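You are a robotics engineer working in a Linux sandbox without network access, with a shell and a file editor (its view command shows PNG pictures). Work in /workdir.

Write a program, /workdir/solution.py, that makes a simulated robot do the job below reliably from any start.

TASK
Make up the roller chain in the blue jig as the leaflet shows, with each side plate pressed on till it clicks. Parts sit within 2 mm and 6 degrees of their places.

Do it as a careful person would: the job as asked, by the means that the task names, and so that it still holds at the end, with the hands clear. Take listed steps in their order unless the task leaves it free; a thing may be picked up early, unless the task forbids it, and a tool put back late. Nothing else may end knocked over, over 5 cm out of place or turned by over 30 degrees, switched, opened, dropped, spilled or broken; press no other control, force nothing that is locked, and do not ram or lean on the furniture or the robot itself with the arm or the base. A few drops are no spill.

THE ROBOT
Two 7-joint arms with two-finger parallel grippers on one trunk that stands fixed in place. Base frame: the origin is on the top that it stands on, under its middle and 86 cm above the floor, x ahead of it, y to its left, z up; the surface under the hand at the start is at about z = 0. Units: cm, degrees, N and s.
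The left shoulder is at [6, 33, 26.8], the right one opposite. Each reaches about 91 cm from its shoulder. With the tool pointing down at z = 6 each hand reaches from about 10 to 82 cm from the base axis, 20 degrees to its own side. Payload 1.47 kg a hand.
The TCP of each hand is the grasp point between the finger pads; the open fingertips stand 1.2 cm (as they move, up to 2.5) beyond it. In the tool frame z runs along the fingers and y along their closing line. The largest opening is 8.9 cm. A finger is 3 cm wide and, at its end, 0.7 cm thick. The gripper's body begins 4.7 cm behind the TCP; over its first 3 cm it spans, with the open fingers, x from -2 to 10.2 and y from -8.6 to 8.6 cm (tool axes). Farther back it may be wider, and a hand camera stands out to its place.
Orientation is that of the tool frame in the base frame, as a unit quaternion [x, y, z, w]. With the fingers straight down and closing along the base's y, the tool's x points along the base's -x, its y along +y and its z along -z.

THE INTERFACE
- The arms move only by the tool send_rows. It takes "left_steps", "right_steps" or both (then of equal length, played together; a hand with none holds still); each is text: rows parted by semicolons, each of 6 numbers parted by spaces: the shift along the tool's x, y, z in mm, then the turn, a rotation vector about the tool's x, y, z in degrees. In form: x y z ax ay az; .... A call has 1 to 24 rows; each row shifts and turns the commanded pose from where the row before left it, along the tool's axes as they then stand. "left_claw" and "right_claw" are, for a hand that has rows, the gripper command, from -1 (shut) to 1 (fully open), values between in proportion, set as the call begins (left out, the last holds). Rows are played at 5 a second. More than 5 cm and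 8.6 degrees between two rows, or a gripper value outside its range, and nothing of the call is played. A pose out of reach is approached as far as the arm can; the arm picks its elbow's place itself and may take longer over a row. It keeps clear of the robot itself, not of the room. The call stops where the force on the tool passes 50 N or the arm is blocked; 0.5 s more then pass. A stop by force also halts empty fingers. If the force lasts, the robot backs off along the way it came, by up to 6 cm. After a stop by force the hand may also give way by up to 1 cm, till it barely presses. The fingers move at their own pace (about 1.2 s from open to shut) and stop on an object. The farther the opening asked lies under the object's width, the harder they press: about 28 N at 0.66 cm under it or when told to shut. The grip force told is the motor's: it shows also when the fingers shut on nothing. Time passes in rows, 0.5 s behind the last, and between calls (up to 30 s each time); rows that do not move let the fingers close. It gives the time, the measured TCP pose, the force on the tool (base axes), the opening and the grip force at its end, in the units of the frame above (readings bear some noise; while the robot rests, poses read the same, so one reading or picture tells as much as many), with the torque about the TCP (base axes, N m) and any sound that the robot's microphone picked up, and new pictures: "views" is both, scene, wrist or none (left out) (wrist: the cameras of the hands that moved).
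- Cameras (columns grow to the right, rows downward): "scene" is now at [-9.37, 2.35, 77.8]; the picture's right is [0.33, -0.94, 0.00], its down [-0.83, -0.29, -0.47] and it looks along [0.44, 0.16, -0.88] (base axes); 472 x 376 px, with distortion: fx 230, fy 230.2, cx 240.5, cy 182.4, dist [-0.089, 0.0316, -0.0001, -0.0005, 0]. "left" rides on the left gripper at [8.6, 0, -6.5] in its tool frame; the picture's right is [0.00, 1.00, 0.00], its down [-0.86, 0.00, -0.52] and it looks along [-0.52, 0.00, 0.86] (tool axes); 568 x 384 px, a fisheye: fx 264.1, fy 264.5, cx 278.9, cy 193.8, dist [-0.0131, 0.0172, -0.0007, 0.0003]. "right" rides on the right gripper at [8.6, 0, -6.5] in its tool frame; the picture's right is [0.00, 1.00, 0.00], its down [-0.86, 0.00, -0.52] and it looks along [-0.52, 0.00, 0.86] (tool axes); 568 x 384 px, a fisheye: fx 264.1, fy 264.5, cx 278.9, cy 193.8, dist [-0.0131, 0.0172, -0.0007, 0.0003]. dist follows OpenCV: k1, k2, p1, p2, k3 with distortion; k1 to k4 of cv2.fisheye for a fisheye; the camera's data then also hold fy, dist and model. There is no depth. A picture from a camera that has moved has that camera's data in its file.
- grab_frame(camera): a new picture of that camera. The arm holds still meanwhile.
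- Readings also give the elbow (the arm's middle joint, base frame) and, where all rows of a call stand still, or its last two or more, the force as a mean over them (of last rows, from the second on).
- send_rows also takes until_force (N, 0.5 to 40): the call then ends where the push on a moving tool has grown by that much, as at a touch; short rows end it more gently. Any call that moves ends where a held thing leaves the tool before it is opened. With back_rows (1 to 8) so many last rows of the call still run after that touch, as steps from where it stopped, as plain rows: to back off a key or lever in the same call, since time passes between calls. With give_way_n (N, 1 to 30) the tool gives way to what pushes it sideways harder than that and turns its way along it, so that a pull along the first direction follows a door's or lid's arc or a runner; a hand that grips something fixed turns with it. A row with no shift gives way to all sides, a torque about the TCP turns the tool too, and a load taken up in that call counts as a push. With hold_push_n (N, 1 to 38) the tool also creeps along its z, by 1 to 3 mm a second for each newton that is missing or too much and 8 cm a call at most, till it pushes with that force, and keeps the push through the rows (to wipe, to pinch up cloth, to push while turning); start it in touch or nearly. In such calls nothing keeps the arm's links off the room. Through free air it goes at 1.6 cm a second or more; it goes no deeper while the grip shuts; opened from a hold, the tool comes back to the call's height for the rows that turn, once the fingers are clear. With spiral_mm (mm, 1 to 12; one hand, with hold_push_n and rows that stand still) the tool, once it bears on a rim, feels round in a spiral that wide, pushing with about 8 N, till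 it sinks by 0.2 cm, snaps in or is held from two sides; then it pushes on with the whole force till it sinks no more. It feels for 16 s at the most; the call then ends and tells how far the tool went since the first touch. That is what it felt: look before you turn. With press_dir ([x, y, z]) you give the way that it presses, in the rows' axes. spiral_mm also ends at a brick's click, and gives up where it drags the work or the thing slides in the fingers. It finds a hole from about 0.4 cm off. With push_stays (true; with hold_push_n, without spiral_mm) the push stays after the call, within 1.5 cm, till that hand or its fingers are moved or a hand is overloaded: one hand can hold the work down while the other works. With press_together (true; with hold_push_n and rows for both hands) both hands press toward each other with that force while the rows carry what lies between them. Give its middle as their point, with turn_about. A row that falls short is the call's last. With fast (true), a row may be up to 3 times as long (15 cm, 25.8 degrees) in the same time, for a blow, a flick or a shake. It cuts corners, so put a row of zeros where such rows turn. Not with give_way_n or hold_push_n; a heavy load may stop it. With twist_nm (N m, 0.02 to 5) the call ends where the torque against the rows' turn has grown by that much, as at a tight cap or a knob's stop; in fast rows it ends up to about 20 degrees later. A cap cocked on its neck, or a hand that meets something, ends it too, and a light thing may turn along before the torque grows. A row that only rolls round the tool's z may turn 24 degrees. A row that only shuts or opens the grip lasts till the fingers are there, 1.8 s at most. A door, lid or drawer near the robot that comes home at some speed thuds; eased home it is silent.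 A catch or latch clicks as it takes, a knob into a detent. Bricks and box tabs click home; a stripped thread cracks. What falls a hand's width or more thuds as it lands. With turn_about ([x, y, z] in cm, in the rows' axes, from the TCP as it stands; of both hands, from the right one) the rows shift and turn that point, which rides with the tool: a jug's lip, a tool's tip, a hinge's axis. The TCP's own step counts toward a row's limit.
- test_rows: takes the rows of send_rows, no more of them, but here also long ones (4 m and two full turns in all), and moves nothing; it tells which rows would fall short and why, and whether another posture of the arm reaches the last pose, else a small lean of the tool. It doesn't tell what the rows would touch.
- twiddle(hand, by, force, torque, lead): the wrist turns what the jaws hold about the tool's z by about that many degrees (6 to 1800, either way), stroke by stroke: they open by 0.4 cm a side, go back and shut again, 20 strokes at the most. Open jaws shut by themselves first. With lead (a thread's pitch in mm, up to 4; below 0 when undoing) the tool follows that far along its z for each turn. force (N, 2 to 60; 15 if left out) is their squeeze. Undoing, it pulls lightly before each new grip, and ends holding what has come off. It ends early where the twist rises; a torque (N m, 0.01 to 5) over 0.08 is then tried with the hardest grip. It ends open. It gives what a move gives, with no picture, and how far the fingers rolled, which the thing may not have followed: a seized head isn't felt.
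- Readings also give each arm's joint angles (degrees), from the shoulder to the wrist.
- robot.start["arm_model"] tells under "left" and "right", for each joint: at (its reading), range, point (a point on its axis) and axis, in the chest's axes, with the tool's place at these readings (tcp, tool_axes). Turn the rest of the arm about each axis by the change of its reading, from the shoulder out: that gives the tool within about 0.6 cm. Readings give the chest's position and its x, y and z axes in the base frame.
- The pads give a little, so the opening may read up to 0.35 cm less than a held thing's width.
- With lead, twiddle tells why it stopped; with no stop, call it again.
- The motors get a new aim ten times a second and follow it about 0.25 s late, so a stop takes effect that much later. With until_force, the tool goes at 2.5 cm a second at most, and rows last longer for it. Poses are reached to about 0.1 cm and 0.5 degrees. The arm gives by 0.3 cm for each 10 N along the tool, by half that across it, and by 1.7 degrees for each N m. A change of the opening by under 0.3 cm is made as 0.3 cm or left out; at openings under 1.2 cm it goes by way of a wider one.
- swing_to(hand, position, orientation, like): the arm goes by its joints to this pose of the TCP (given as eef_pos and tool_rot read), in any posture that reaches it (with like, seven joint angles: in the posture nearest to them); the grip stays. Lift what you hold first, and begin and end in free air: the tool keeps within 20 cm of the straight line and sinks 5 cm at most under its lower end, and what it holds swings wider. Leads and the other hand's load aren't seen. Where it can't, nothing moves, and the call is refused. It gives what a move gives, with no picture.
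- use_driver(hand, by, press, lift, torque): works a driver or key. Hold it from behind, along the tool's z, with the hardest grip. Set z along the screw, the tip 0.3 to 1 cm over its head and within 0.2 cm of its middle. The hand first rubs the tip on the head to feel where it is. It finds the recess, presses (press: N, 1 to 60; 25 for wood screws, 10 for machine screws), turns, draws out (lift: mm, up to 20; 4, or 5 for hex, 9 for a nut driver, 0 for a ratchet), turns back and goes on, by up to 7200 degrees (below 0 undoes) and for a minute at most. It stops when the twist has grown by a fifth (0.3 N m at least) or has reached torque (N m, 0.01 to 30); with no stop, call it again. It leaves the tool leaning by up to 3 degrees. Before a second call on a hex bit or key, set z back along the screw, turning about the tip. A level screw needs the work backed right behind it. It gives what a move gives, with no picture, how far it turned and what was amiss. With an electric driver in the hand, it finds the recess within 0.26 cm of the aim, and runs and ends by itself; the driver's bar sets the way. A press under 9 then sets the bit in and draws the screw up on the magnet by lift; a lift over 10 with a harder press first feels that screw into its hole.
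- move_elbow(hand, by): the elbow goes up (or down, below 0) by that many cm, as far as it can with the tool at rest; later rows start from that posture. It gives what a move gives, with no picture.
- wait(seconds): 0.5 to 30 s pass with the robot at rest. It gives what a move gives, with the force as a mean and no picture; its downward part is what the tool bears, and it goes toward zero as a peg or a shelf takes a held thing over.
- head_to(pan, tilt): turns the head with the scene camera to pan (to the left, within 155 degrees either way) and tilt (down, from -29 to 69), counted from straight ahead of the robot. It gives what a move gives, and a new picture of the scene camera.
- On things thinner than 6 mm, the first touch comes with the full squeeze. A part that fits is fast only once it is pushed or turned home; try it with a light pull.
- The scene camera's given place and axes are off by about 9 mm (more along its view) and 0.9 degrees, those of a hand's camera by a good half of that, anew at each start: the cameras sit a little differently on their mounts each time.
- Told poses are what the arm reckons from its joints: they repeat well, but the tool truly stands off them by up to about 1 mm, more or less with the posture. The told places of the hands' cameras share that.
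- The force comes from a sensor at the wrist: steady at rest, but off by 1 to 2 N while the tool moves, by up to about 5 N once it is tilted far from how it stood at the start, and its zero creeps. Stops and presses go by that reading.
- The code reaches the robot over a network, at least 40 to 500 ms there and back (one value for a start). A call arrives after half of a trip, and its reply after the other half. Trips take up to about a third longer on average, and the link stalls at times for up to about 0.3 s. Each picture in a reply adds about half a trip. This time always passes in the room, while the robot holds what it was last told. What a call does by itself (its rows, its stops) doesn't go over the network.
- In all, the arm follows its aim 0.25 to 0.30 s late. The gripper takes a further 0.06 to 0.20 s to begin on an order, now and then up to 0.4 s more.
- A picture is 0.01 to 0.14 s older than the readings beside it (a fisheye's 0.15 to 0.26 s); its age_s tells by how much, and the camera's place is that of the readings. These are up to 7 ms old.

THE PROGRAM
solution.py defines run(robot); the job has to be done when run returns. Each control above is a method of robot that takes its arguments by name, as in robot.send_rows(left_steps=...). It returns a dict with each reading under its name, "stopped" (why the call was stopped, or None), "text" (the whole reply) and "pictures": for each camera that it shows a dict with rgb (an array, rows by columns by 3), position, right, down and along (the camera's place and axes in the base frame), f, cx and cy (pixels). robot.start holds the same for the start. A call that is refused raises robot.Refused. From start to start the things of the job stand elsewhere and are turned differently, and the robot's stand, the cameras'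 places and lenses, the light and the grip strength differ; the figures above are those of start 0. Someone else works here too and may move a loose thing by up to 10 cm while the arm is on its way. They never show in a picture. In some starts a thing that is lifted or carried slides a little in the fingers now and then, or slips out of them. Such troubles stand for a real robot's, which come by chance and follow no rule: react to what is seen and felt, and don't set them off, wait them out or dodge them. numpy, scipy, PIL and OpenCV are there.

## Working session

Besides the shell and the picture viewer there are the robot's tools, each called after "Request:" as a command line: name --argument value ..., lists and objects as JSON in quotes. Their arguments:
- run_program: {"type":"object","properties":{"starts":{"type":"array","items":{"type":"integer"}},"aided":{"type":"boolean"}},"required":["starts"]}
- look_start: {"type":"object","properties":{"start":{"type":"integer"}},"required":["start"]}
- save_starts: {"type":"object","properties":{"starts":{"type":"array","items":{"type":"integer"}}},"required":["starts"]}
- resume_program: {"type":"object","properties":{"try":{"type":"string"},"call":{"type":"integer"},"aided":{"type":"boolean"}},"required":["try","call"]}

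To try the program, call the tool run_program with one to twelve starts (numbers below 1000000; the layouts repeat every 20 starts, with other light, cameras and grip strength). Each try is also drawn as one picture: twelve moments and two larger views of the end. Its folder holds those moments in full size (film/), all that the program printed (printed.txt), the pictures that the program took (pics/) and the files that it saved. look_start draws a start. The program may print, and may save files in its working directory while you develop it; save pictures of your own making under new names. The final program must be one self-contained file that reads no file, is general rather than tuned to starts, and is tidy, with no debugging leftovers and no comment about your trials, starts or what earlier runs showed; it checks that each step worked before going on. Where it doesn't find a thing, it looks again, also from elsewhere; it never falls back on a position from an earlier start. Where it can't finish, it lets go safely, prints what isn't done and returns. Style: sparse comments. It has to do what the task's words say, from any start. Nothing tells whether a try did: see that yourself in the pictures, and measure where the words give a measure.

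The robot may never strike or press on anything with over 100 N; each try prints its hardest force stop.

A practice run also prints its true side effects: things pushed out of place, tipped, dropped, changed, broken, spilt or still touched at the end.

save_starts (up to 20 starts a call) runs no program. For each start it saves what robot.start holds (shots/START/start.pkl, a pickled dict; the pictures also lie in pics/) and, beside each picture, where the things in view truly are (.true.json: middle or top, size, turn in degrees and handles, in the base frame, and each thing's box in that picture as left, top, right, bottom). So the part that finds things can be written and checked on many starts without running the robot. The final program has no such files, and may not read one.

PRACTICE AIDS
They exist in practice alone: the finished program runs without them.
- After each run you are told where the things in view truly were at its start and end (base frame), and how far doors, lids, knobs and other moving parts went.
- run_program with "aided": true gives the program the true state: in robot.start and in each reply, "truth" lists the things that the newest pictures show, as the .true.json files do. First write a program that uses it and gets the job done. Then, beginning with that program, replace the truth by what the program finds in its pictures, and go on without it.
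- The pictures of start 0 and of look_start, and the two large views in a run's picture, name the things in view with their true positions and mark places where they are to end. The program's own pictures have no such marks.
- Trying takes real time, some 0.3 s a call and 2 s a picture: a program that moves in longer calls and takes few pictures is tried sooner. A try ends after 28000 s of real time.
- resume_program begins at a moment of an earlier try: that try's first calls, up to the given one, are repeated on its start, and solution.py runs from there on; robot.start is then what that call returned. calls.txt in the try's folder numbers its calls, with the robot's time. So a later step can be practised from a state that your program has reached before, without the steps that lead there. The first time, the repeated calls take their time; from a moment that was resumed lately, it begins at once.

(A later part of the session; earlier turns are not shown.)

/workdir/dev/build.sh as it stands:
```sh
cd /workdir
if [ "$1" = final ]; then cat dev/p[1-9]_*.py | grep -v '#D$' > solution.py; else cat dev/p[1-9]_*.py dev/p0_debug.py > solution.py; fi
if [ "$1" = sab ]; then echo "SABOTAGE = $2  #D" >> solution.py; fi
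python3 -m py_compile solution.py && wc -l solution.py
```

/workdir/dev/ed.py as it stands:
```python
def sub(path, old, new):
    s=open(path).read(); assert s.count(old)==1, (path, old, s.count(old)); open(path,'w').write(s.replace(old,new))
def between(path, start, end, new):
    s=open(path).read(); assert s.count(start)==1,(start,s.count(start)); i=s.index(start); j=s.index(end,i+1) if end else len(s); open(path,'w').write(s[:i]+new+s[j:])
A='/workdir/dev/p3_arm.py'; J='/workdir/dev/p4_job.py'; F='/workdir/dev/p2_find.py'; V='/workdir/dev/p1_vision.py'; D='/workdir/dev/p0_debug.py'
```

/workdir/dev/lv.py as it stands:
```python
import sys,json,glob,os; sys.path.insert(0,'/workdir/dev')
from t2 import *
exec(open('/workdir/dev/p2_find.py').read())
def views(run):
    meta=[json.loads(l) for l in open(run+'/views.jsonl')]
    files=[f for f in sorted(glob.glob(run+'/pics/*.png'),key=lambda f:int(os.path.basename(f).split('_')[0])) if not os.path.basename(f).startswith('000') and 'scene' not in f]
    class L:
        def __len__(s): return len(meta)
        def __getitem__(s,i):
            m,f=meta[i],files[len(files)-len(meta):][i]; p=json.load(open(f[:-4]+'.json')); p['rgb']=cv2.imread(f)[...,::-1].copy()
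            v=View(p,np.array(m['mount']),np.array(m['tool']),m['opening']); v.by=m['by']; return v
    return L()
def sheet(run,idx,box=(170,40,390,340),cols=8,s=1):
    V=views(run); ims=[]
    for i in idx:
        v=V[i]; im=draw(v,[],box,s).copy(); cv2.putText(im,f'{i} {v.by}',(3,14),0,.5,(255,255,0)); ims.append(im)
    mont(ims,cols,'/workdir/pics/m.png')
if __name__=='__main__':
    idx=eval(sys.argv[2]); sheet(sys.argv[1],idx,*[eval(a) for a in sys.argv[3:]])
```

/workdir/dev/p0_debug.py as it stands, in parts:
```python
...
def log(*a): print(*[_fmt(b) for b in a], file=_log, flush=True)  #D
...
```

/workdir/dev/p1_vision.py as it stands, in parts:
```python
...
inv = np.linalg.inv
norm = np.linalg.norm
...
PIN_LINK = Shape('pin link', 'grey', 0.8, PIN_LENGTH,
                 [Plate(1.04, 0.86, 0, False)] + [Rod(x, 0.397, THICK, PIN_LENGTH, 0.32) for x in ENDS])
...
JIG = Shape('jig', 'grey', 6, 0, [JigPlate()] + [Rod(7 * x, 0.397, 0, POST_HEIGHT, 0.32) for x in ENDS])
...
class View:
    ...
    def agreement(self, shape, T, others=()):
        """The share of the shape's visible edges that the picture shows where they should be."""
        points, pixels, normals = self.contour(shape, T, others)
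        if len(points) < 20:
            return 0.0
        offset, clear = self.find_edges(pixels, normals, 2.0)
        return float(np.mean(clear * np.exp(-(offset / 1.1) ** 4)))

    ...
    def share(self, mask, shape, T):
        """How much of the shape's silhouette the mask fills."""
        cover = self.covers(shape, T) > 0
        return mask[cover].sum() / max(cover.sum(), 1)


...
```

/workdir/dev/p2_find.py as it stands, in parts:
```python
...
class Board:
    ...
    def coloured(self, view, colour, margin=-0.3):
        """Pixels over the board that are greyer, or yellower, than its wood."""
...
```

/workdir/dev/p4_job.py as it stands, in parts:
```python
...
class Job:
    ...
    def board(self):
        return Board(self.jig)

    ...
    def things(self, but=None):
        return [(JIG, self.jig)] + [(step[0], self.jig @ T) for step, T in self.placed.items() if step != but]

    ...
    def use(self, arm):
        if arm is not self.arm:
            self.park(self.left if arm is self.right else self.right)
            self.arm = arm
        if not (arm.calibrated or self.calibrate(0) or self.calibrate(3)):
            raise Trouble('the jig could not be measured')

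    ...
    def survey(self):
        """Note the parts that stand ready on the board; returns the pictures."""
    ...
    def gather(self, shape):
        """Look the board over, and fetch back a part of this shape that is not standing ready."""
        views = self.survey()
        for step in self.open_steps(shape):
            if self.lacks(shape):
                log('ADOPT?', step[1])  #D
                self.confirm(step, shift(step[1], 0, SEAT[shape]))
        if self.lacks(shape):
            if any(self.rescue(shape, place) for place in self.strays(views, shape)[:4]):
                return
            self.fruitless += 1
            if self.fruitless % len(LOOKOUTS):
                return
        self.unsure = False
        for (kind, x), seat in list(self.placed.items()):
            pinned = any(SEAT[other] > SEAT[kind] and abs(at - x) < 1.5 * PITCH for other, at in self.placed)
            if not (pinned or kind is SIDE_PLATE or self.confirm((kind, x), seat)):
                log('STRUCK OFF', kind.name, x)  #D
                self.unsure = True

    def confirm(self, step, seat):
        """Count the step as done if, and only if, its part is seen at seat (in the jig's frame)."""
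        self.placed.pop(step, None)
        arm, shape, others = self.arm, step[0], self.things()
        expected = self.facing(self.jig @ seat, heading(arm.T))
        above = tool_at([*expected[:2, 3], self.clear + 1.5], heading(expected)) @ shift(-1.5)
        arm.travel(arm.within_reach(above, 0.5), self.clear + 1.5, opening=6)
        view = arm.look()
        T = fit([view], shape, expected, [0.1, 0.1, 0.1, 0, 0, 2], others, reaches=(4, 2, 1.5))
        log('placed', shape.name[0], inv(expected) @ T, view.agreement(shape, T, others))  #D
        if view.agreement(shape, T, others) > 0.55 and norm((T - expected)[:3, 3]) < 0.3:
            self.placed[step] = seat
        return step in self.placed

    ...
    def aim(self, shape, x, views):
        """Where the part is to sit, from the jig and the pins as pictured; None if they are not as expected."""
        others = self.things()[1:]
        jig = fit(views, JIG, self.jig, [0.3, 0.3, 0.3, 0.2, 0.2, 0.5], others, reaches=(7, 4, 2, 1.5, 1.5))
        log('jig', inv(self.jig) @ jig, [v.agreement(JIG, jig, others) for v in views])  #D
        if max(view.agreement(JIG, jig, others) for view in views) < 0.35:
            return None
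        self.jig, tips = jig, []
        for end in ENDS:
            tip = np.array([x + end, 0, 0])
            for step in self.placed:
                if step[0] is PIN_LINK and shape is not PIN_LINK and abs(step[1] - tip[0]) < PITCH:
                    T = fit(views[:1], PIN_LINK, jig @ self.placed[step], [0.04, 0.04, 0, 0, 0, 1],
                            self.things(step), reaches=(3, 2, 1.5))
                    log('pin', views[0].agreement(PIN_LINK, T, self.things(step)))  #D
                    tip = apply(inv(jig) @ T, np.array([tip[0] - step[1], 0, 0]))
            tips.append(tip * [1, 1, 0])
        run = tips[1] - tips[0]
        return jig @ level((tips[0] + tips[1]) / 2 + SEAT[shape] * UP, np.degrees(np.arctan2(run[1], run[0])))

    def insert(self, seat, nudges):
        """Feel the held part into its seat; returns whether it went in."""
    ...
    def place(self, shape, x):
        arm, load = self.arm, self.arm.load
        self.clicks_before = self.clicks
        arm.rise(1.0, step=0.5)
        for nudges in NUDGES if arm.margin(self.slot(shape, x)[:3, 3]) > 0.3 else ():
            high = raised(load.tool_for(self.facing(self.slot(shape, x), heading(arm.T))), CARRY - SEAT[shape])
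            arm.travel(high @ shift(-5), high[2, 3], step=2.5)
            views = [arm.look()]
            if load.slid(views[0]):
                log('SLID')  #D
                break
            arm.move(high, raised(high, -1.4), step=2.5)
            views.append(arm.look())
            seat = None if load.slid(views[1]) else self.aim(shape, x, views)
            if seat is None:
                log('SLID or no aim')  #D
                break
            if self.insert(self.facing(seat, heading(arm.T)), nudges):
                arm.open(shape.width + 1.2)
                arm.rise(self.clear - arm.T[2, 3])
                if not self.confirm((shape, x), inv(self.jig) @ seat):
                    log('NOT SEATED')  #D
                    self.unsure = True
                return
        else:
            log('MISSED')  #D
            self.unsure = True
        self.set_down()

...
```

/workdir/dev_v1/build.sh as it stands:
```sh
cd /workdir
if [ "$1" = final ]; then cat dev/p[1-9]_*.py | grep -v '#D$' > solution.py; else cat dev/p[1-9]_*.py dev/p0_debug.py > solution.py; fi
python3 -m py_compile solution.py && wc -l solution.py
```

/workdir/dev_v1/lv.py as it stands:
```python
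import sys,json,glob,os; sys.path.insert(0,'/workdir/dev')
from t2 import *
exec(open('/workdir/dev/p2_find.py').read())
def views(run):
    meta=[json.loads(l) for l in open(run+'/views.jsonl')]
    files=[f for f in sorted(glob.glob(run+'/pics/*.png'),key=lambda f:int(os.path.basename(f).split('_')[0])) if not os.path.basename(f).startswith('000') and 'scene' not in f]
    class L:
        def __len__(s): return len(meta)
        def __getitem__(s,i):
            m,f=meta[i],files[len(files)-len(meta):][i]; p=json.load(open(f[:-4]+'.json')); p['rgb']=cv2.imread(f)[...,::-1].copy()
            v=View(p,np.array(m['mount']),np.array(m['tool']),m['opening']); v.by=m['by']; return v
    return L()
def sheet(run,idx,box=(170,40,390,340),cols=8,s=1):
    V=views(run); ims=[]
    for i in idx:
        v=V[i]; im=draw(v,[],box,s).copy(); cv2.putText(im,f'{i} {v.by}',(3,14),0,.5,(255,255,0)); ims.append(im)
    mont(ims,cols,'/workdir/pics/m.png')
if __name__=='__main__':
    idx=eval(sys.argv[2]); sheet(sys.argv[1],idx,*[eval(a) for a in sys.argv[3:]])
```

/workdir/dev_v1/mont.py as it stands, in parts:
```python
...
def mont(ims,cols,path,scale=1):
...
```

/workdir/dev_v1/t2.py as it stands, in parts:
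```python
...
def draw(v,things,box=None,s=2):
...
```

```bash
cd /workdir && python3 - <<'E'
import sys; sys.path.insert(0,'dev')
from ed import *
sub(J,"""        log('placed', shape.name[0], inv(expected) @ T, view.agreement(shape, T, others))  #D
        if view.agreement(shape, T, others) > 0.55 and norm((T - expected)[:3, 3]) < 0.3:
""","""        share = view.share(self.board.coloured(view, shape.colour), shape, T)
        log('placed', shape.name[0], inv(expected) @ T, view.agreement(shape, T, others), 'share', share)  #D
        if view.agreement(shape, T, others) > 0.55 and share > 0.4 and norm((T - expected)[:3, 3]) < 0.3:
""")
sub(J,"""        views = self.survey()
        for step""","""        self.use(self.arm)
        views = self.survey()
        for step""")
sub(J,"""        if max(view.agreement(JIG, jig, others) for view in views) < 0.35:
            return None
""","""        if max(view.agreement(JIG, jig, others) for view in views) < 0.35:
            self.arm.calibrated, self.unsure = False, True
            return None
""")
sub(J,"""                    log('pin', views[0].agreement(PIN_LINK, T, self.things(step)))  #D
""","")
sub(J,"if they are not as expected.","if the jig is not where it was.")
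E
cat > dev/f.sh <<'E'
# f.sh RUN [exclude] : condensed log
grep -v -E "^(held|pin |jig|touch|INSERT|SPIRAL|SURVEY|votes|CALIB|SHOULDER${2:+|$2})|went since|heard: snap" /workdir/runs/$1/log.txt | sed -E 's/(\| )?stops so far: [0-9]+(, the hardest at [0-9]+ N)?//; s/; the commanded pose is now the measured one//' | grep -v -E "NOTE t=[0-9.]+ [a-z_]+ \[[^]]*\] *$" | awk '/^  view/{v=$2; next}{print "v" v, $0}' | sed -E 's/ -?0\.[0-9]+ -?0\.[0-9]+ -?(89|90)\.[0-9]+\] tilt/] tilt/; s/ T \[.*//; s/(scores \[[0-9.]+).*/\1/; s/(strays (\[[^]]*\] ?){1,2}).*/\1/' | cut -c1-150
E
sh dev/build.sh sab "(0,5,9)"
```

```text
1440 solution.py
```

Request:
run_program --starts '[17,19,20,23]'

```text
start 17: the program ran to its end; ended at 1405 s after 918 calls; force stops 0; side effects: none; picture: runs/013_start17/film.png
truly, at the start (base frame, cm): pin link middle [40.8, 41.0, 4.9], turned -86.0 degrees; pin link middle [33.8, 42.2, 4.9], turned -96.0 degrees; pin link middle [26.8, 41.0, 4.9], turned -87.0 degrees; roller link middle [43.3, 1.0, 4.4], turned -93.0 degrees; roller link middle [37.3, -1.0, 4.4], turned -85.0 degrees; roller link middle [31.3, 1.0, 4.4], turned -88.0 degrees; roller link middle [25.3, -1.0, 4.4], turned -95.0 degrees; side plate middle [25.8, 29.5, 4.2], turned -90.0 degrees; side plate middle [25.8, 21.0, 4.2], turned -90.0 degrees; side plate middle [25.8, 12.5, 4.2], turned -90.0 degrees; nut middle [58.4, 41.8, 37.6], turned 102.0 degrees; bottom second sixteen-drawer parts cabinet drawer middle [61.3, 49.9, 38.9], slid to 0.0 (shut 0.0, open 12.5); bottom left sixteen-drawer parts cabinet drawer middle [61.3, 59.6, 38.9], slid to 0.0 (shut 0.0, open 12.5); bottom third sixteen-drawer parts cabinet drawer middle [61.3,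 40.2, 38.9], slid to 0.0 (shut 0.0, open 12.5); paint can lid middle [58.0, 60.0, 9.8], turned -90.0 degrees; wing nut middle [58.4, 32.0, 38.1], turned 102.0 degrees
truly, at the end (base frame, cm): pin link middle [36.4, 15.9, 6.1], turned 90.0 degrees; pin link middle [36.4, 20.9, 6.1], turned -90.0 degrees; pin link middle [36.4, 26.0, 6.1], turned -91.0 degrees; roller link middle [36.4, 23.5, 5.9], turned -90.0 degrees; roller link middle [36.4, 18.4, 5.9], turned -89.0 degrees; roller link middle [36.4, 13.3, 5.9], turned -92.0 degrees; roller link middle [36.4, 28.6, 5.9], turned -89.0 degrees; side plate middle [36.4, 26.0, 7.2], turned -91.0 degrees; side plate middle [36.4, 20.9, 7.2], turned -90.0 degrees; side plate middle [36.4, 15.9, 7.2], turned -90.0 degrees; chain jig middle [36.4, 21.0, 4.8], turned -90.0 degrees; chain parts board middle [34.3, 21.0, 2.0], turned -90.0 degrees; chain leaflet middle [58.0, 18.0, 13.0], turned -90.0 degrees; plywood sample middle [30.0, 61.0, 0.6], turned 90.0 degrees; wing nut middle [58.4, 32.0, 38.1], turned 102.0 degrees; bottom right sixteen-drawer parts cabinet drawer middle [61.3, 30.5, 38.9], slid to 0.0 (shut 0.0, open 12.5)
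truly, parts that move: bottom second sixteen-drawer parts cabinet drawer slides from 0 (shut) to 125 (open) mm: 0 at the start, 0 to 0 on the way, 0 at the end; bottom left sixteen-drawer parts cabinet drawer slides from 0 (shut) to 125 (open) mm: 0 at the start, 0 to 0 on the way, 0 at the end; bottom third sixteen-drawer parts cabinet drawer slides from 0 (shut) to 125 (open) mm: 0 at the start, 0 to 0 on the way, 0 at the end; bottom right sixteen-drawer parts cabinet drawer slides from 0 (shut) to 125 (open) mm: 0 at the start, 0 to 0 on the way, 0 at the end; drill chuck turns from 0 (shut) to 360 (open) degrees: 0 at the start, 0 to 0 on the way, 0 at the end; nail slides from 0 (shut) to 36 (open) mm: 0 at the start, 0 to 0 on the way, 0 at the end
Not done: side plate at -5.1 cm did not click

start 19: the program ran to its end; ended at 1035 s after 691 calls; force stops 0; side effects: none; picture: runs/013_start19/film.png
truly, at the start (base frame, cm): pin link middle [40.8, 41.0, 4.9], turned -86.0 degrees; pin link middle [33.8, 42.2, 4.9], turned -96.0 degrees; pin link middle [26.8, 41.0, 4.9], turned -87.0 degrees; roller link middle [43.3, 1.0, 4.4], turned -93.0 degrees; roller link middle [37.3, -1.0, 4.4], turned -85.0 degrees; roller link middle [31.3, 1.0, 4.4], turned -88.0 degrees; roller link middle [25.3, -1.0, 4.4], turned -95.0 degrees; side plate middle [25.8, 29.5, 4.2], turned -90.0 degrees; side plate middle [25.8, 21.0, 4.2], turned -90.0 degrees; side plate middle [25.8, 12.5, 4.2], turned -90.0 degrees; chain jig middle [36.3, 21.0, 4.8], turned -90.0 degrees; wing nut middle [58.4, 32.1, 38.1], turned 102.0 degrees; bottom third sixteen-drawer parts cabinet drawer middle [61.3, 40.2, 38.9], slid to 0.0 (shut 0.0, open 12.5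); chain leaflet middle [58.0, 18.0, 13.0], turned -90.0 degrees; bottom second sixteen-drawer parts cabinet drawer middle [61.3, 49.9, 38.9], slid to 0.0 (shut 0.0, open 12.5); chain parts board middle [34.3, 21.0, 2.0], turned -90.0 degrees
truly, at the end (base frame, cm): pin link middle [36.3, 21.0, 6.1], turned 88.0 degrees; pin link middle [36.4, 15.8, 6.1], turned -91.0 degrees; pin link middle [36.4, 26.0, 6.1], turned -91.0 degrees; roller link middle [36.3, 23.5, 5.9], turned -90.0 degrees; roller link middle [36.3, 18.4, 5.9], turned -87.0 degrees; roller link middle [36.3, 13.3, 5.9], turned -90.0 degrees; roller link middle [36.3, 28.6, 5.9], turned -89.0 degrees; side plate middle [36.4, 26.0, 7.2], turned -91.0 degrees; side plate middle [36.3, 20.9, 7.2], turned -93.0 degrees; side plate middle [36.4, 15.8, 7.2], turned -91.0 degrees; chain jig middle [36.3, 21.0, 4.8], turned -90.0 degrees; chain parts board middle [34.3, 21.0, 2.0], turned -90.0 degrees; chain leaflet middle [58.0, 18.0, 13.0], turned -90.0 degrees; corded drill middle [39.1, -50.1, 3.1], turned -180.0 degrees; burred steel strip middle [41.0, -25.0, 0.3], turned 86.0 degrees; drill trigger middle [37.1, -48.4, 2.3], slid to -0.0 (shut 0.0, open 0.8)
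truly, parts that move: bottom third sixteen-drawer parts cabinet drawer slides from 0 (shut) to 125 (open) mm: 0 at the start, 0 to 0 on the way, 0 at the end; bottom second sixteen-drawer parts cabinet drawer slides from 0 (shut) to 125 (open) mm: 0 at the start, 0 to 0 on the way, 0 at the end; drill chuck turns from 0 (shut) to 360 (open) degrees: 0 at the start, 0 to 0 on the way, 0 at the end; bottom right sixteen-drawer parts cabinet drawer slides from 0 (shut) to 125 (open) mm: 0 at the start, 0 to 0 on the way, 0 at the end; nail slides from 0 (shut) to 36 (open) mm: 0 at the start, 0 to 0 on the way, 0 at the end; drill trigger slides from 0 (shut) to 8 (open) mm: -0 at the start, -0 to -0 on the way, -0 at the end

start 20: the program ran to its end; ended at 985 s after 794 calls; force stops 0; side effects: none; picture: runs/013_start20/film.png
truly, at the start (base frame, cm): pin link middle [35.8, 41.0, 4.9], turned -86.0 degrees; pin link middle [28.8, 42.2, 4.9], turned -96.0 degrees; pin link middle [21.8, 41.0, 4.9], turned -87.0 degrees; roller link middle [38.3, 1.0, 4.4], turned -93.0 degrees; roller link middle [32.3, -1.0, 4.4], turned -85.0 degrees; roller link middle [26.3, 1.0, 4.4], turned -88.0 degrees; roller link middle [20.3, -1.0, 4.4], turned -95.0 degrees; side plate middle [20.8, 29.5, 4.2], turned -90.0 degrees; side plate middle [20.8, 21.0, 4.2], turned -90.0 degrees; side plate middle [20.8, 12.5, 4.2], turned -90.0 degrees; nut middle [53.4, 41.8, 37.6], turned 102.0 degrees; wing nut middle [53.4, 32.0, 38.1], turned 102.0 degrees; bottom third sixteen-drawer parts cabinet drawer middle [56.3, 40.2, 38.9], slid to 0.0 (shut 0.0, open 12.5); nut middle [56.6, 38.7, 37.6], turned 70.0 degrees; bottom second sixteen-drawer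 parts cabinet drawer middle [56.3, 49.9, 38.9], slid to 0.0 (shut 0.0, open 12.5); bottom right sixteen-drawer parts cabinet drawer middle [56.3, 30.5, 38.9], slid to 0.0 (shut 0.0, open 12.5)
truly, at the end (base frame, cm): pin link middle [31.3, 16.0, 6.1], turned -91.0 degrees; pin link middle [31.4, 21.0, 6.1], turned -91.0 degrees; pin link middle [31.3, 26.1, 6.1], turned -91.0 degrees; roller link middle [31.3, 13.5, 5.9], turned -90.0 degrees; roller link middle [31.4, 18.6, 5.9], turned -90.0 degrees; roller link middle [31.4, 23.6, 5.9], turned 92.0 degrees; roller link middle [31.3, 28.7, 5.9], turned -90.0 degrees; side plate middle [31.3, 26.1, 7.2], turned -91.0 degrees; side plate middle [31.4, 21.0, 7.2], turned -91.0 degrees; side plate middle [31.3, 16.0, 7.2], turned -91.0 degrees; chain jig middle [31.4, 21.1, 4.8], turned -90.0 degrees; chain parts board middle [29.3, 21.0, 2.0], turned -90.0 degrees; chain leaflet middle [53.0, 18.0, 13.0], turned -90.0 degrees; plywood sample middle [25.0, 61.0, 0.6], turned 90.0 degrees; paint can lid middle [53.0, 60.0, 9.8], turned -90.0 degrees; wing nut middle [53.4, 32.0, 38.1], turned 102.0 degrees
truly, parts that move: bottom third sixteen-drawer parts cabinet drawer slides from 0 (shut) to 125 (open) mm: 0 at the start, 0 to 0 on the way, 0 at the end; bottom second sixteen-drawer parts cabinet drawer slides from 0 (shut) to 125 (open) mm: 0 at the start, 0 to 0 on the way, 0 at the end; bottom right sixteen-drawer parts cabinet drawer slides from 0 (shut) to 125 (open) mm: 0 at the start, 0 to 0 on the way, 0 at the end; nail slides from 0 (shut) to 36 (open) mm: 0 at the start, 0 to 0 on the way, 0 at the end; drill chuck turns from 0 (shut) to 360 (open) degrees: 0 at the start, 0 to 0 on the way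, 0 at the end; bottom left sixteen-drawer parts cabinet drawer slides from 0 (shut) to 125 (open) mm: 0 at the start, 0 to 0 on the way, 0 at the end

start 23: the program ran to its end; ended at 1249 s after 917 calls; force stops 0; side effects: none; picture: runs/013_start23/film.png
truly, at the start (base frame, cm): pin link middle [40.8, 51.0, 4.9], turned -86.0 degrees; pin link middle [33.8, 52.2, 4.9], turned -96.0 degrees; pin link middle [26.8, 51.0, 4.9], turned -87.0 degrees; roller link middle [43.3, 11.0, 4.4], turned -93.0 degrees; roller link middle [37.3, 9.0, 4.4], turned -85.0 degrees; roller link middle [31.3, 11.0, 4.4], turned -88.0 degrees; roller link middle [25.3, 9.0, 4.4], turned -95.0 degrees; side plate middle [25.8, 39.5, 4.2], turned -90.0 degrees; side plate middle [25.8, 31.0, 4.2], turned -90.0 degrees; side plate middle [25.8, 22.5, 4.2], turned -90.0 degrees; wing nut middle [58.4, 42.0, 38.1], turned 102.0 degrees; bottom third sixteen-drawer parts cabinet drawer middle [61.3, 50.2, 38.9], slid to 0.0 (shut 0.0, open 12.5); bottom second sixteen-drawer parts cabinet drawer middle [61.3, 59.9, 38.9], slid to 0.0 (shut 0.0, open 12.5); bottom right sixteen-drawer parts cabinet drawer middle [61.3, 40.5, 38.9], slid to 0.0 (shut 0.0, open 12.5); bottom left sixteen-drawer parts cabinet drawer middle [61.3, 69.6, 38.9], slid to 0.0 (shut 0.0, open 12.5); chain leaflet middle [58.0, 28.0, 13.0], turned -90.0 degrees
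truly, at the end (base frame, cm): pin link middle [36.4, 25.9, 6.1], turned 90.0 degrees; pin link middle [36.4, 30.9, 6.1], turned -92.0 degrees; pin link middle [36.4, 36.0, 6.1], turned -89.0 degrees; roller link middle [36.4, 23.3, 5.9], turned -91.0 degrees; roller link middle [36.4, 28.4, 5.9], turned -90.0 degrees; roller link middle [36.4, 33.5, 5.9], turned -90.0 degrees; roller link middle [36.4, 38.6, 5.9], turned -90.0 degrees; side plate middle [36.4, 30.9, 7.2], turned -92.0 degrees; side plate middle [36.4, 36.0, 7.2], turned -89.0 degrees; side plate middle [36.4, 25.8, 7.2], turned -90.0 degrees; chain jig middle [36.4, 30.9, 4.8], turned -90.0 degrees; chain parts board middle [34.3, 31.0, 2.0], turned -90.0 degrees; corded drill middle [39.1, -40.1, 3.1], turned 180.0 degrees; chain leaflet middle [58.0, 28.0, 13.0], turned -90.0 degrees; drill trigger middle [37.1, -38.4, 2.3], slid to -0.0 (shut 0.0, open 0.8); wing nut middle [58.4, 42.0, 38.1], turned 102.0 degrees
truly, parts that move: bottom third sixteen-drawer parts cabinet drawer slides from 0 (shut) to 125 (open) mm: 0 at the start, 0 to 0 on the way, 0 at the end; bottom second sixteen-drawer parts cabinet drawer slides from 0 (shut) to 125 (open) mm: 0 at the start, 0 to 0 on the way, 0 at the end; bottom right sixteen-drawer parts cabinet drawer slides from 0 (shut) to 125 (open) mm: 0 at the start, 0 to 0 on the way, 0 at the end; bottom left sixteen-drawer parts cabinet drawer slides from 0 (shut) to 125 (open) mm: 0 at the start, 0 to 0 on the way, 0 at the end; drill trigger slides from 0 (shut) to 8 (open) mm: -0 at the start, -0 to -0 on the way, -0 at the end; drill chuck turns from 0 (shut) to 360 (open) degrees: 0 at the start, 0 to 0 on the way, 0 at the end
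Not done: side plate at +5.1 cm did not click
```

```bash
cd /workdir && for r in 17 23; do echo == $r; grep -n -E "PRESS|heard|INSERT s|SPIRAL|SABOT|touch \[|placed s|NOT SEATED|SLID|DROPPED" runs/013_start$r/log.txt | sed -n '/INSERT s/,$p' | cut -c1-130; done
```

```text
== 17
237:INSERT s 0 0 [0.00 -0.03 0.06] [0.50 0.80 0.90]
239:placed s [0.01 0.00 -0.00 -0.00 0.00 1.08] 0.80 share 0.73
240:touch [0.04 -0.03 0.07]
241:PRESS [0.05 -0.02 0.04] [-5.30 2.80 46.20] False [-0.84 -0.53 2.27]
242:touch [0.02 0.00 0.05]
243:PRESS [0.05 0.01 0.02] [-4.10 2.90 46.20] False [-0.90 -0.57 2.38]
244:touch [0.07 -0.03 0.06]
245:PRESS [0.09 -0.01 0.04] [-4.30 2.40 45.30] False [-0.82 -0.56 2.27]
255:INSERT s 0 0 [0.04 0.00 -0.18] [-0.20 0.70 1.50]
257:placed s [-0.06 0.03 0.05 0.00 0.00 -0.10] 0.80 share 0.77
258:touch [0.04 -0.02 0.21]
259:  NOTE t=1151.5 press [36.46 20.98 9.73] heard: snap
260:PRESS [0.06 0.00 0.03] [-5.00 0.80 26.10] True [-0.41 -0.20 1.32]
265:SABOTAGE side plate stand [9.82 11.20] -21.96
266:DROPPED
294:DROPPED
310:INSERT s 0 0 [0.06 0.06 -0.07] [-2.00 -2.20 5.60]
312:placed s [-0.02 -0.01 0.03 -0.00 0.00 -1.05] 0.73 share 0.73
313:touch [0.04 -0.03 0.19]
314:  NOTE t=1397.4 press [36.42 26.01 9.80] heard: snap
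315:PRESS [0.02 -0.05 0.05] [-1.10 -2.20 21.30] True [-0.29 0.47 1.92]
== 23
249:INSERT s 0 0 [-0.02 -0.04 -0.23] [-0.30 -0.20 0.20]
251:placed s [-0.04 0.02 0.04 -0.00 0.00 -0.55] 0.83 share 0.78
252:touch [-0.00 0.01 0.20]
253:  NOTE t=911.3 press [36.33 25.82 9.77] heard: snap
254:PRESS [0.04 -0.02 0.04] [-2.50 0.40 25.70] True [-0.52 -0.11 1.44]
264:INSERT s 0 0 [0.02 0.05 -0.22] [0.10 -0.60 0.10]
266:placed s [-0.07 -0.03 0.04 -0.00 -0.00 -0.83] 0.80 share 0.72
267:touch [0.07 -0.03 0.21]
268:  NOTE t=962.3 press [36.41 30.86 9.76] heard: snap
269:PRESS [0.03 -0.05 0.04] [-3.20 -0.80 21.60] True [-0.39 0.05 1.20]
274:SABOTAGE side plate jig [4.70 1.47] -6.72
275:DROPPED
282:placed s [0.03 0.00 -0.01 0.00 0.00 -0.54] 0.14 share 0.00
297:placed s [0.06 -0.01 -0.02 0.00 0.00 -0.79] 0.19 share 0.00
322:INSERT s 0 0 [0.01 0.02 0.09] [-0.60 -0.10 0.40]
324:placed s [0.02 -0.03 -0.01 0.00 0.00 0.77] 0.78 share 0.69
325:touch [0.07 -0.01 0.02]
326:PRESS [0.06 -0.01 -0.00] [-4.60 -1.50 45.70] False [-1.02 0.08 2.27]
327:touch [0.04 -0.00 0.03]
328:PRESS [0.03 -0.00 -0.00] [-4.00 0.20 46.80] False [-1.11 0.11 2.39]
329:touch [0.03 -0.02 0.02]
330:PRESS [0.06 -0.02 -0.00] [-4.30 -1.20 44.80] False [-1.02 0.12 2.27]
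```

```bash
cd /workdir && for r in 17 19 20 23; do echo == $r; sh dev/f.sh 013_start$r "placed|part|PRESS|ADOPT|DROPPED|strays" | sed -E 's/ merit [-0-9.]+//; s/ up \[[^]]*\]//; s/ -?0\.[0-9]+ -?0\.[0-9]+ -?[0-9.]+\] pitch/] pitch/' | cut -c1-118; done; echo; grep -h -A2 "ADOPT?" runs/013*/log.txt | grep placed | awk '{print $2, $(NF-2), $NF}' | sort | awk '{printf "%s:%s/%s ", $1,$2,$3}'
```

```text
== 17
v14 SABOTAGE pin link edge [-7.56 4.37] -21.99
v23 askew pin link [-7.21 7.52 -0.81] tilt 102.10 scores [0.63
v23 pinch 16 yaw 163.12 pitch -24.00 along -1.80 room 0.25 bite 0.32 skew 0.47 askew 25.00 w 4.61
v23 pinched 4.51 [0.04 -0.03 0.03]
v23 SET DOWN [-16.00 10.00 -1.50] pitch 55 short 0.01
v33 gone
v64 SABOTAGE roller link jig [4.09 0.36] 15.08
v72 NO ROOM
v72 AWKWARD
v75 askew roller link [1.99 6.78 -0.39] tilt 0.06 scores [0.86
v75 pinch 14 yaw -155.39 pitch 0.00 along -0.00 room 0.25 bite 0.60 skew 0.06 askew 25.00 w 4.93
v75 pinched 4.87 [0.09 -0.08 -0.07]
v75 SET DOWN [-14.00 6.00 -1.50] pitch 0 short 0.02
v94 AWKWARD
v97 askew side plate [-8.50 11.49 -0.84] tilt 34.53 scores [0.83
v97 pinch 15 yaw 179.23 pitch 0.00 along 1.80 room 0.25 bite 0.19 skew 0.53 askew 25.00 w 4.37
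v97 pinched 4.48 [0.12 -0.11 -0.09]
v97   NOTE t=821.1 move [23.15 6.32 12.56] stopped in row 7 (left hand): the held thing left the tool
v106 AWKWARD
v109 askew side plate [-10.82 11.69 -0.90] tilt 29.81 scores [0.88
v109 pinch 15 yaw 0.98 pitch 0.00 along -1.20 room 0.25 bite 0.35 skew 0.42 askew 25.00 w 4.61
v109 pinched 4.51 [0.07 -0.04 -0.10]
v109 SET DOWN [-16.00 12.00 -1.50] pitch -10 short 0.04
v131 SABOTAGE side plate stand [9.82 11.20] -21.96
v145 AWKWARD
v148 askew side plate [9.70 11.50 -0.77] tilt 25.85 scores [0.78
v148 pinch 8 yaw -15.81 pitch 0.00 along -0.60 room 0.25 bite 0.28 skew 6.94 askew 25.00 w 4.62
v148 pinched 4.51 [0.01 0.09 -0.12]
v148   NOTE t=1311.8 descend [30.11 6.99 7.95] stopped in row 1 (right hand): the held thing left the tool
== 19
v14   NOTE t=88.3 move [30.50 36.45 15.20] left hand out of reach, approached as far as the arm can: row 4 (row 4: joi
v14   NOTE t=90.5 open [30.48 36.50 15.18] heard: thud
v14 SABOTAGE pin link topple [15.50 5.89] -8.88
v25 AWKWARD
v28 askew pin link [16.64 7.42 -0.68] tilt 97.16 scores [0.67
v28 pinch 14 yaw 175.61 pitch -0.00 along -0.60 room 0.25 bite 0.60 skew 1.81 askew 97.16 w 4.62
v28 pinched 4.52 [0.02 -0.03 0.06]
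v28 SET DOWN [26.00 2.00 -1.50] pitch 0 short -0.13
v36 askew pin link [26.03 1.95 -0.84] tilt 101.35 scores [0.73
v36 pinch 16 yaw 91.03 pitch -24.00 along -1.80 room 0.25 bite 0.37 skew 0.70 askew 25.00 w 4.61
v36 pinched 4.52 [-0.07 0.08 0.04]
v36   NOTE t=313.2 move [34.74 45.84 12.62] stopped in row 6 (left hand): the held thing left the tool
v67 SABOTAGE roller link jig [1.86 -1.47] 11.03
v75 askew roller link [0.81 -2.08 1.11] tilt 0.80 scores [0.81
v75 pinch 7 yaw -171.82 pitch 0.00 along -0.60 room 0.25 bite 0.60 skew 0.10 askew 25.00 w 4.93
v75 pinched 4.89 [0.01 -0.05 0.04]
v75 SET DOWN [-14.00 6.00 -1.50] pitch 0 short 0.00
v108 SABOTAGE side plate stand [7.81 9.31] 3.38
v114 NO ROOM
v114 AWKWARD
v117 askew side plate [7.80 8.85 -1.38] tilt 1.77 scores [0.88
v117 pinch 3 yaw -1.68 pitch -0.00 along 0.60 room 0.25 bite 0.14 skew 0.08 askew 25.00 w 4.61
v117 pinched 4.52 [0.15 -0.01 -0.12]
v117 SET DOWN [14.00 8.00 -1.50] pitch 0 short -0.09
== 20
v14 SABOTAGE pin link jig [-2.84 -0.11] 23.93
v23 askew pin link [-2.74 -0.13 1.62] tilt 0.23 scores [0.78
v23 pinch 16 yaw -156.47 pitch 0.00 along -0.00 room 0.25 bite 0.60 skew 0.22 askew 25.00 w 3.33
v23 pinched 3.31 [0.04 -0.04 0.05]
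v23 SET DOWN [-14.00 8.00 -1.50] pitch 0 short -0.08
v59 SABOTAGE roller link other [-21.51 12.65] 8.88
v73 askew roller link [-21.77 20.07 -3.79] tilt 89.79 scores [0.58
v73 pinch 9 yaw -17.61 pitch -12.00 along -0.00 room 0.25 bite 0.32 skew 1.90 askew 25.00 w 4.93
v73 pinched 4.92 [0.08 0.02 -0.03]
v73 SET DOWN [-26.00 2.00 -1.50] pitch 55 short -0.17
v115 SABOTAGE side plate stand [8.12 11.45] 14.70
v120 AWKWARD
v121   NOTE t=787.1 move [19.89 29.20 13.69] right hand out of reach, approached as far as the arm can: row 2 (row 2: 
v122   NOTE t=789.1 move [19.89 29.20 13.69] right hand out of reach, approached as far as the arm can: row 1 (row 1: 
v123 askew side plate [7.89 11.55 -1.21] tilt 33.58 scores [0.84
v123 pinch 2 yaw 97.90 pitch 0.00 along -0.60 room 0.24 bite 0.11 skew 48.63 askew 33.58 w 0.19
v123 pinched 0.32 [-0.63 0.23 0.37]
v123 SET DOWN [-14.00 8.00 -1.50] pitch 0 short -0.11
v130 askew side plate [-13.55 7.49 -0.55] tilt 89.85 scores [0.91
v130 pinch 16 yaw -179.84 pitch -12.00 along -0.60 room 0.25 bite 0.60 skew 1.86 askew 25.00 w 4.61
v130 pinched 4.51 [0.07 0.05 -0.02]
v130 SET DOWN [-26.00 2.00 -1.50] pitch 55 short 0.01
== 23
v14 SABOTAGE pin link edge [-3.14 -3.67] -11.40
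v23 askew pin link [-3.58 -8.42 -0.78] tilt 100.57 scores [0.78
v23 pinch 9 yaw -99.23 pitch -12.00 along -0.60 room 0.25 bite 0.42 skew 8.71 askew 100.41 w 0.38
v23 pinched 0.36 [0.05 0.01 -0.03]
v23   NOTE t=165.3 move [43.37 28.29 14.28] stopped in row 4 (left hand): the held thing left the tool
v32 askew pin link [-3.55 -9.15 -0.79] tilt 100.95 scores [0.76
v32 pinch 10 yaw 161.73 pitch 0.00 along 0.60 room 0.25 bite 0.60 skew 1.22 askew 100.95 w 4.61
v32 pinched 4.52 [0.04 0.03 0.04]
v32 SET DOWN [26.00 -2.00 -1.50] pitch 0 short -0.08
v41 askew pin link [26.08 -1.83 -0.83] tilt 101.32 scores [0.70
v41 pinch 16 yaw 89.69 pitch -24.00 along -1.20 room 0.25 bite 0.26 skew 0.36 askew 25.00 w 4.62
v41 pinched 4.52 [-0.03 -0.06 -0.03]
v41 SET DOWN [22.00 -4.00 -1.50] pitch 55 short 0.01
v54 SLID
v54 SET DOWN [-14.00 6.00 -1.50] pitch 0 short 0.41
v58 SLID
v58 SET DOWN [14.00 6.00 -1.50] pitch 0 short 0.01
v67   NOTE t=519.6 move [36.43 31.03 13.27] stopped in row 13 (left hand): the held thing left the tool
v74 askew pin link [2.53 1.69 1.67] tilt 0.56 scores [0.69
v74 pinch 12 yaw 4.91 pitch -12.00 along -0.60 room 0.25 bite 0.60 skew 0.15 askew 25.00 w 3.32
v74 pinched 3.32 [0.05 0.01 0.04]
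v74 SET DOWN [14.00 6.00 -1.50] pitch 0 short 0.04
v100 SABOTAGE roller link edge [0.67 -2.79] 14.44
v133 SABOTAGE side plate jig [4.70 1.47] -6.72
v140 askew side plate [4.45 3.47 -0.15] tilt 33.39 scores [0.84
v140 pinch 4 yaw 1.91 pitch 0.00 along -1.80 room 0.25 bite 0.19 skew 1.26 askew 25.00 w 4.37
v140 pinched 0.00 [-0.03 -0.09 -0.20]
v147 askew side plate [3.92 3.07 0.13] tilt 68.33 scores [0.77
v147 pinch 6 yaw 0.68 pitch -12.00 along -0.00 room 0.25 bite 0.21 skew 0.42 askew 56.33 w 4.61
v147 pinched 4.52 [0.01 -0.04 -0.10]
v147 SET DOWN [26.00 2.00 -1.50] pitch 0 short -0.12

p:0.20/0.92 p:0.21/0.93 p:0.21/0.94 p:0.21/0.94 p:0.21/0.94 p:0.21/0.94 p:0.21/0.95 p:0.22/0.86 p:0.23/0.84 p:0.23/0.85 p:0.23/0.86 p:0.23/0.87 p:0.23/0.95 p:0.24/0.84 p:0.24/0.86 p:0.24/0.94 p:0.24/0.94 p:0.36/0.98 r:0.16/0.41 r:0.17/0.38 r:0.21/0.82 r:0.23/0.74 s:0.14/0.00 s:0.19/0.00 s:0.32/0.00 
```

```bash
cd /workdir && tail -4 runs/013_start17/calls.txt; grep -n -E "DROPPED|left the tool|SURVEY|AWKWARD" runs/013_start17/log.txt | sed -n '8,14p' | cut -c1-150; cat > solution.py <<'E'
def run(robot):
    r = robot.send_rows(right_steps='0 0 0 0 0 0', views='both')
    for t in r['truth']['things'] if isinstance(r['truth'], dict) else r['truth']:
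        if 'plate' in t['name'] or 'link' in t['name']:
            print({k: v for k, v in t.items() if k not in ('box', 'size')})
E
```

```text
915 1401.5 s send_rows
916 1403.1 s send_rows
917 1404.4 s wait
918 1404.8 s grab_frame
137:AWKWARD
149:SURVEY r(-22.0 11.0 85 0.86) r(-14.2 6.0 90 0.83) s(-8.8 11.0 89 0.62) s(0.4 10.9 89 0.93) s(8.4 10.8 91 0.98)
182:AWKWARD
190:  NOTE t=821.1 move [23.15 6.32 12.56] stopped in row 7 (left hand): the held thing left the tool; the commanded pose is now the measured one
191:DROPPED
195:SURVEY s(-10.4 11.7 90 0.62) s(0.4 10.9 89 0.93) s(8.4 10.8 91 0.97)
207:AWKWARD
```

Request:
resume_program --try "013_start17" --call 916 --aided true

```text
start 17: the program ran to its end; ended at 1405 s after 1 calls; force stops 0; side effects: none; picture: runs/014_start17/film.png
truly, at the start (base frame, cm): pin link middle [40.8, 41.0, 4.9], turned -86.0 degrees; pin link middle [33.8, 42.2, 4.9], turned -96.0 degrees; pin link middle [26.8, 41.0, 4.9], turned -87.0 degrees; roller link middle [43.3, 1.0, 4.4], turned -93.0 degrees; roller link middle [37.3, -1.0, 4.4], turned -85.0 degrees; roller link middle [31.3, 1.0, 4.4], turned -88.0 degrees; roller link middle [25.3, -1.0, 4.4], turned -95.0 degrees; side plate middle [25.8, 29.5, 4.2], turned -90.0 degrees; side plate middle [25.8, 21.0, 4.2], turned -90.0 degrees; side plate middle [25.8, 12.5, 4.2], turned -90.0 degrees; nut middle [58.4, 41.8, 37.6], turned 102.0 degrees; bottom second sixteen-drawer parts cabinet drawer middle [61.3, 49.9, 38.9], slid to 0.0 (shut 0.0, open 12.5); bottom left sixteen-drawer parts cabinet drawer middle [61.3, 59.6, 38.9], slid to 0.0 (shut 0.0, open 12.5); bottom third sixteen-drawer parts cabinet drawer middle [61.3, 40.2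, 38.9], slid to 0.0 (shut 0.0, open 12.5); paint can lid middle [58.0, 60.0, 9.8], turned -90.0 degrees; wing nut middle [58.4, 32.0, 38.1], turned 102.0 degrees
truly, at the end (base frame, cm): pin link middle [36.4, 15.9, 6.1], turned 90.0 degrees; pin link middle [36.4, 20.9, 6.1], turned -90.0 degrees; pin link middle [36.4, 26.0, 6.1], turned -91.0 degrees; roller link middle [36.4, 23.5, 5.9], turned -90.0 degrees; roller link middle [36.4, 18.4, 5.9], turned -89.0 degrees; roller link middle [36.4, 13.3, 5.9], turned -92.0 degrees; roller link middle [36.4, 28.6, 5.9], turned -89.0 degrees; side plate middle [36.4, 26.0, 7.2], turned -91.0 degrees; side plate middle [36.4, 20.9, 7.2], turned -90.0 degrees; side plate middle [36.4, 15.9, 7.2], turned -90.0 degrees; chain jig middle [36.4, 21.0, 4.8], turned -90.0 degrees; chain parts board middle [34.3, 21.0, 2.0], turned -90.0 degrees; chain leaflet middle [58.0, 18.0, 13.0], turned -90.0 degrees; plywood sample middle [30.0, 61.0, 0.6], turned 90.0 degrees; wing nut middle [58.4, 32.0, 38.1], turned 102.0 degrees; bottom right sixteen-drawer parts cabinet drawer middle [61.3, 30.5, 38.9], slid to 0.0 (shut 0.0, open 12.5)
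truly, parts that move: bottom second sixteen-drawer parts cabinet drawer slides from 0 (shut) to 125 (open) mm: 0 at the start, 0 to 0 on the way, 0 at the end; bottom left sixteen-drawer parts cabinet drawer slides from 0 (shut) to 125 (open) mm: 0 at the start, 0 to 0 on the way, 0 at the end; bottom third sixteen-drawer parts cabinet drawer slides from 0 (shut) to 125 (open) mm: 0 at the start, 0 to 0 on the way, 0 at the end; bottom right sixteen-drawer parts cabinet drawer slides from 0 (shut) to 125 (open) mm: 0 at the start, 0 to 0 on the way, 0 at the end; drill chuck turns from 0 (shut) to 360 (open) degrees: 0 at the start, 0 to 0 on the way, 0 at the end; nail slides from 0 (shut) to 36 (open) mm: 0 at the start, 0 to 0 on the way, 0 at the end
{'name': 'pin link', 'centre': [36.4, 15.9, 6.1], 'yaw': 90.0, 'tilt': 0, 'foot_top_z': [4.5, 7.7]}
{'name': 'pin link', 'centre': [36.4, 20.9, 6.1], 'yaw': -90.0, 'tilt': 0, 'foot_top_z': [4.5, 7.7]}
{'name': 'pin link', 'centre': [36.4, 26.0, 6.1], 'yaw': -91.0, 'tilt': 0, 'foot_top_z': [4.5, 7.7]}
{'name': 'roller link', 'centre': [36.4, 23.5, 5.9], 'yaw': -90.0, 'tilt': 180, 'foot_top_z': [4.8, 7.0]}
{'name': 'roller link', 'centre': [36.4, 18.4, 5.9], 'yaw': -89.0, 'tilt': 0, 'foot_top_z': [4.8, 7.0]}
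{'name': 'roller link', 'centre': [36.4, 13.3, 5.9], 'yaw': -92.0, 'tilt': 0, 'foot_top_z': [4.8, 7.0]}
{'name': 'roller link', 'centre': [36.4, 28.6, 5.9], 'yaw': -89.0, 'tilt': 0, 'foot_top_z': [4.8, 7.0]}
{'name': 'side plate', 'centre': [36.4, 26.0, 7.2], 'yaw': -91.0, 'tilt': 0, 'foot_top_z': [7.0, 7.4]}
{'name': 'side plate', 'centre': [36.4, 20.9, 7.2], 'yaw': -90.0, 'tilt': 0, 'foot_top_z': [7.0, 7.4]}
{'name': 'side plate', 'centre': [36.4, 15.9, 7.2], 'yaw': -90.0, 'tilt': 180, 'foot_top_z': [7.0, 7.3]}
```

```bash
cd /workdir && grep -n -E "view (6[5-9]|7[0-9]|11[0-9]|12[0-6]) |SURVEY" runs/013_start17/log.txt | awk '/SURVEY/{print substr($0,1,130); next}{printf "%s:%s ", $3, $5}' | tail -8; rm -f pics/m.png; python3 - <<'E'
import sys; sys.path.insert(0,'dev')
from lv import *
V=views('runs/013_start17'); ims=[]
for i in range(108,128):
    v=V[i]
    if v.by in('locate','grab'):
        im=draw(v,[],(235,130,325,290),3).copy(); cv2.putText(im,f'{i} {v.by}',(3,14),0,.5,(255,255,0)); ims.append(im)
mont(ims,4,'pics/m.png')
E
```

```text
46:SURVEY r(-22.0 11.0 84 0.86) r(-20.0 -7.0 86 0.90) r(-22.0 -1.0 94 0.88) r(-20.0 5.0 91 0.89) p(-15.3 9.5 12 0.85) s(-8.7 10.9 
64:SURVEY p(19.9 -6.0 85 0.81) p(20.0 9.5 93 0.89) s(8.4 10.8 91 0.97) s(0.4 10.9 89 0.92) r(-22.0 11.0 84 0.87) r(-20.0 -7.0 86 0
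65:survey 66:survey 67:survey 126:SURVEY s(8.4 10.8 90 0.97) r(2.0 6.8 114 0.91) s(0.4 10.9 89 0.93) r(-22.0 11.0 84 0.89) s(-8.8 11.0 88 0.63)
68:confirm 69:confirm 70:confirm 71:pick 72:locate 73:views_round 74:views_round 75:views_round 76:survey 77:survey 78:survey 149:SURVEY r(-22.0 11.0 85 0.86) r(-14.2 6.0 90 0.83) s(-8.8 11.0 89 0.62) s(0.4 10.9 89 0.93) s(8.4 10.8 91 0.98)
79:confirm 195:SURVEY s(-10.4 11.7 90 0.62) s(0.4 10.9 89 0.93) s(8.4 10.8 91 0.97)
110:survey 111:survey 112:survey 219:SURVEY s(-16.0 12.0 91 0.88) s(0.4 10.9 89 0.95) s(8.4 10.8 91 0.97)
113:confirm 114:confirm 115:confirm 116:confirm 117:pick 118:locate 119:grab 120:place 121:place 122:confirm 123:pick 124:locate 125:grab 126:place 270:SURVEY s(9.4 11.2 79 0.58)
298:SURVEY s(-13.5 6.2 114 0.92)
```

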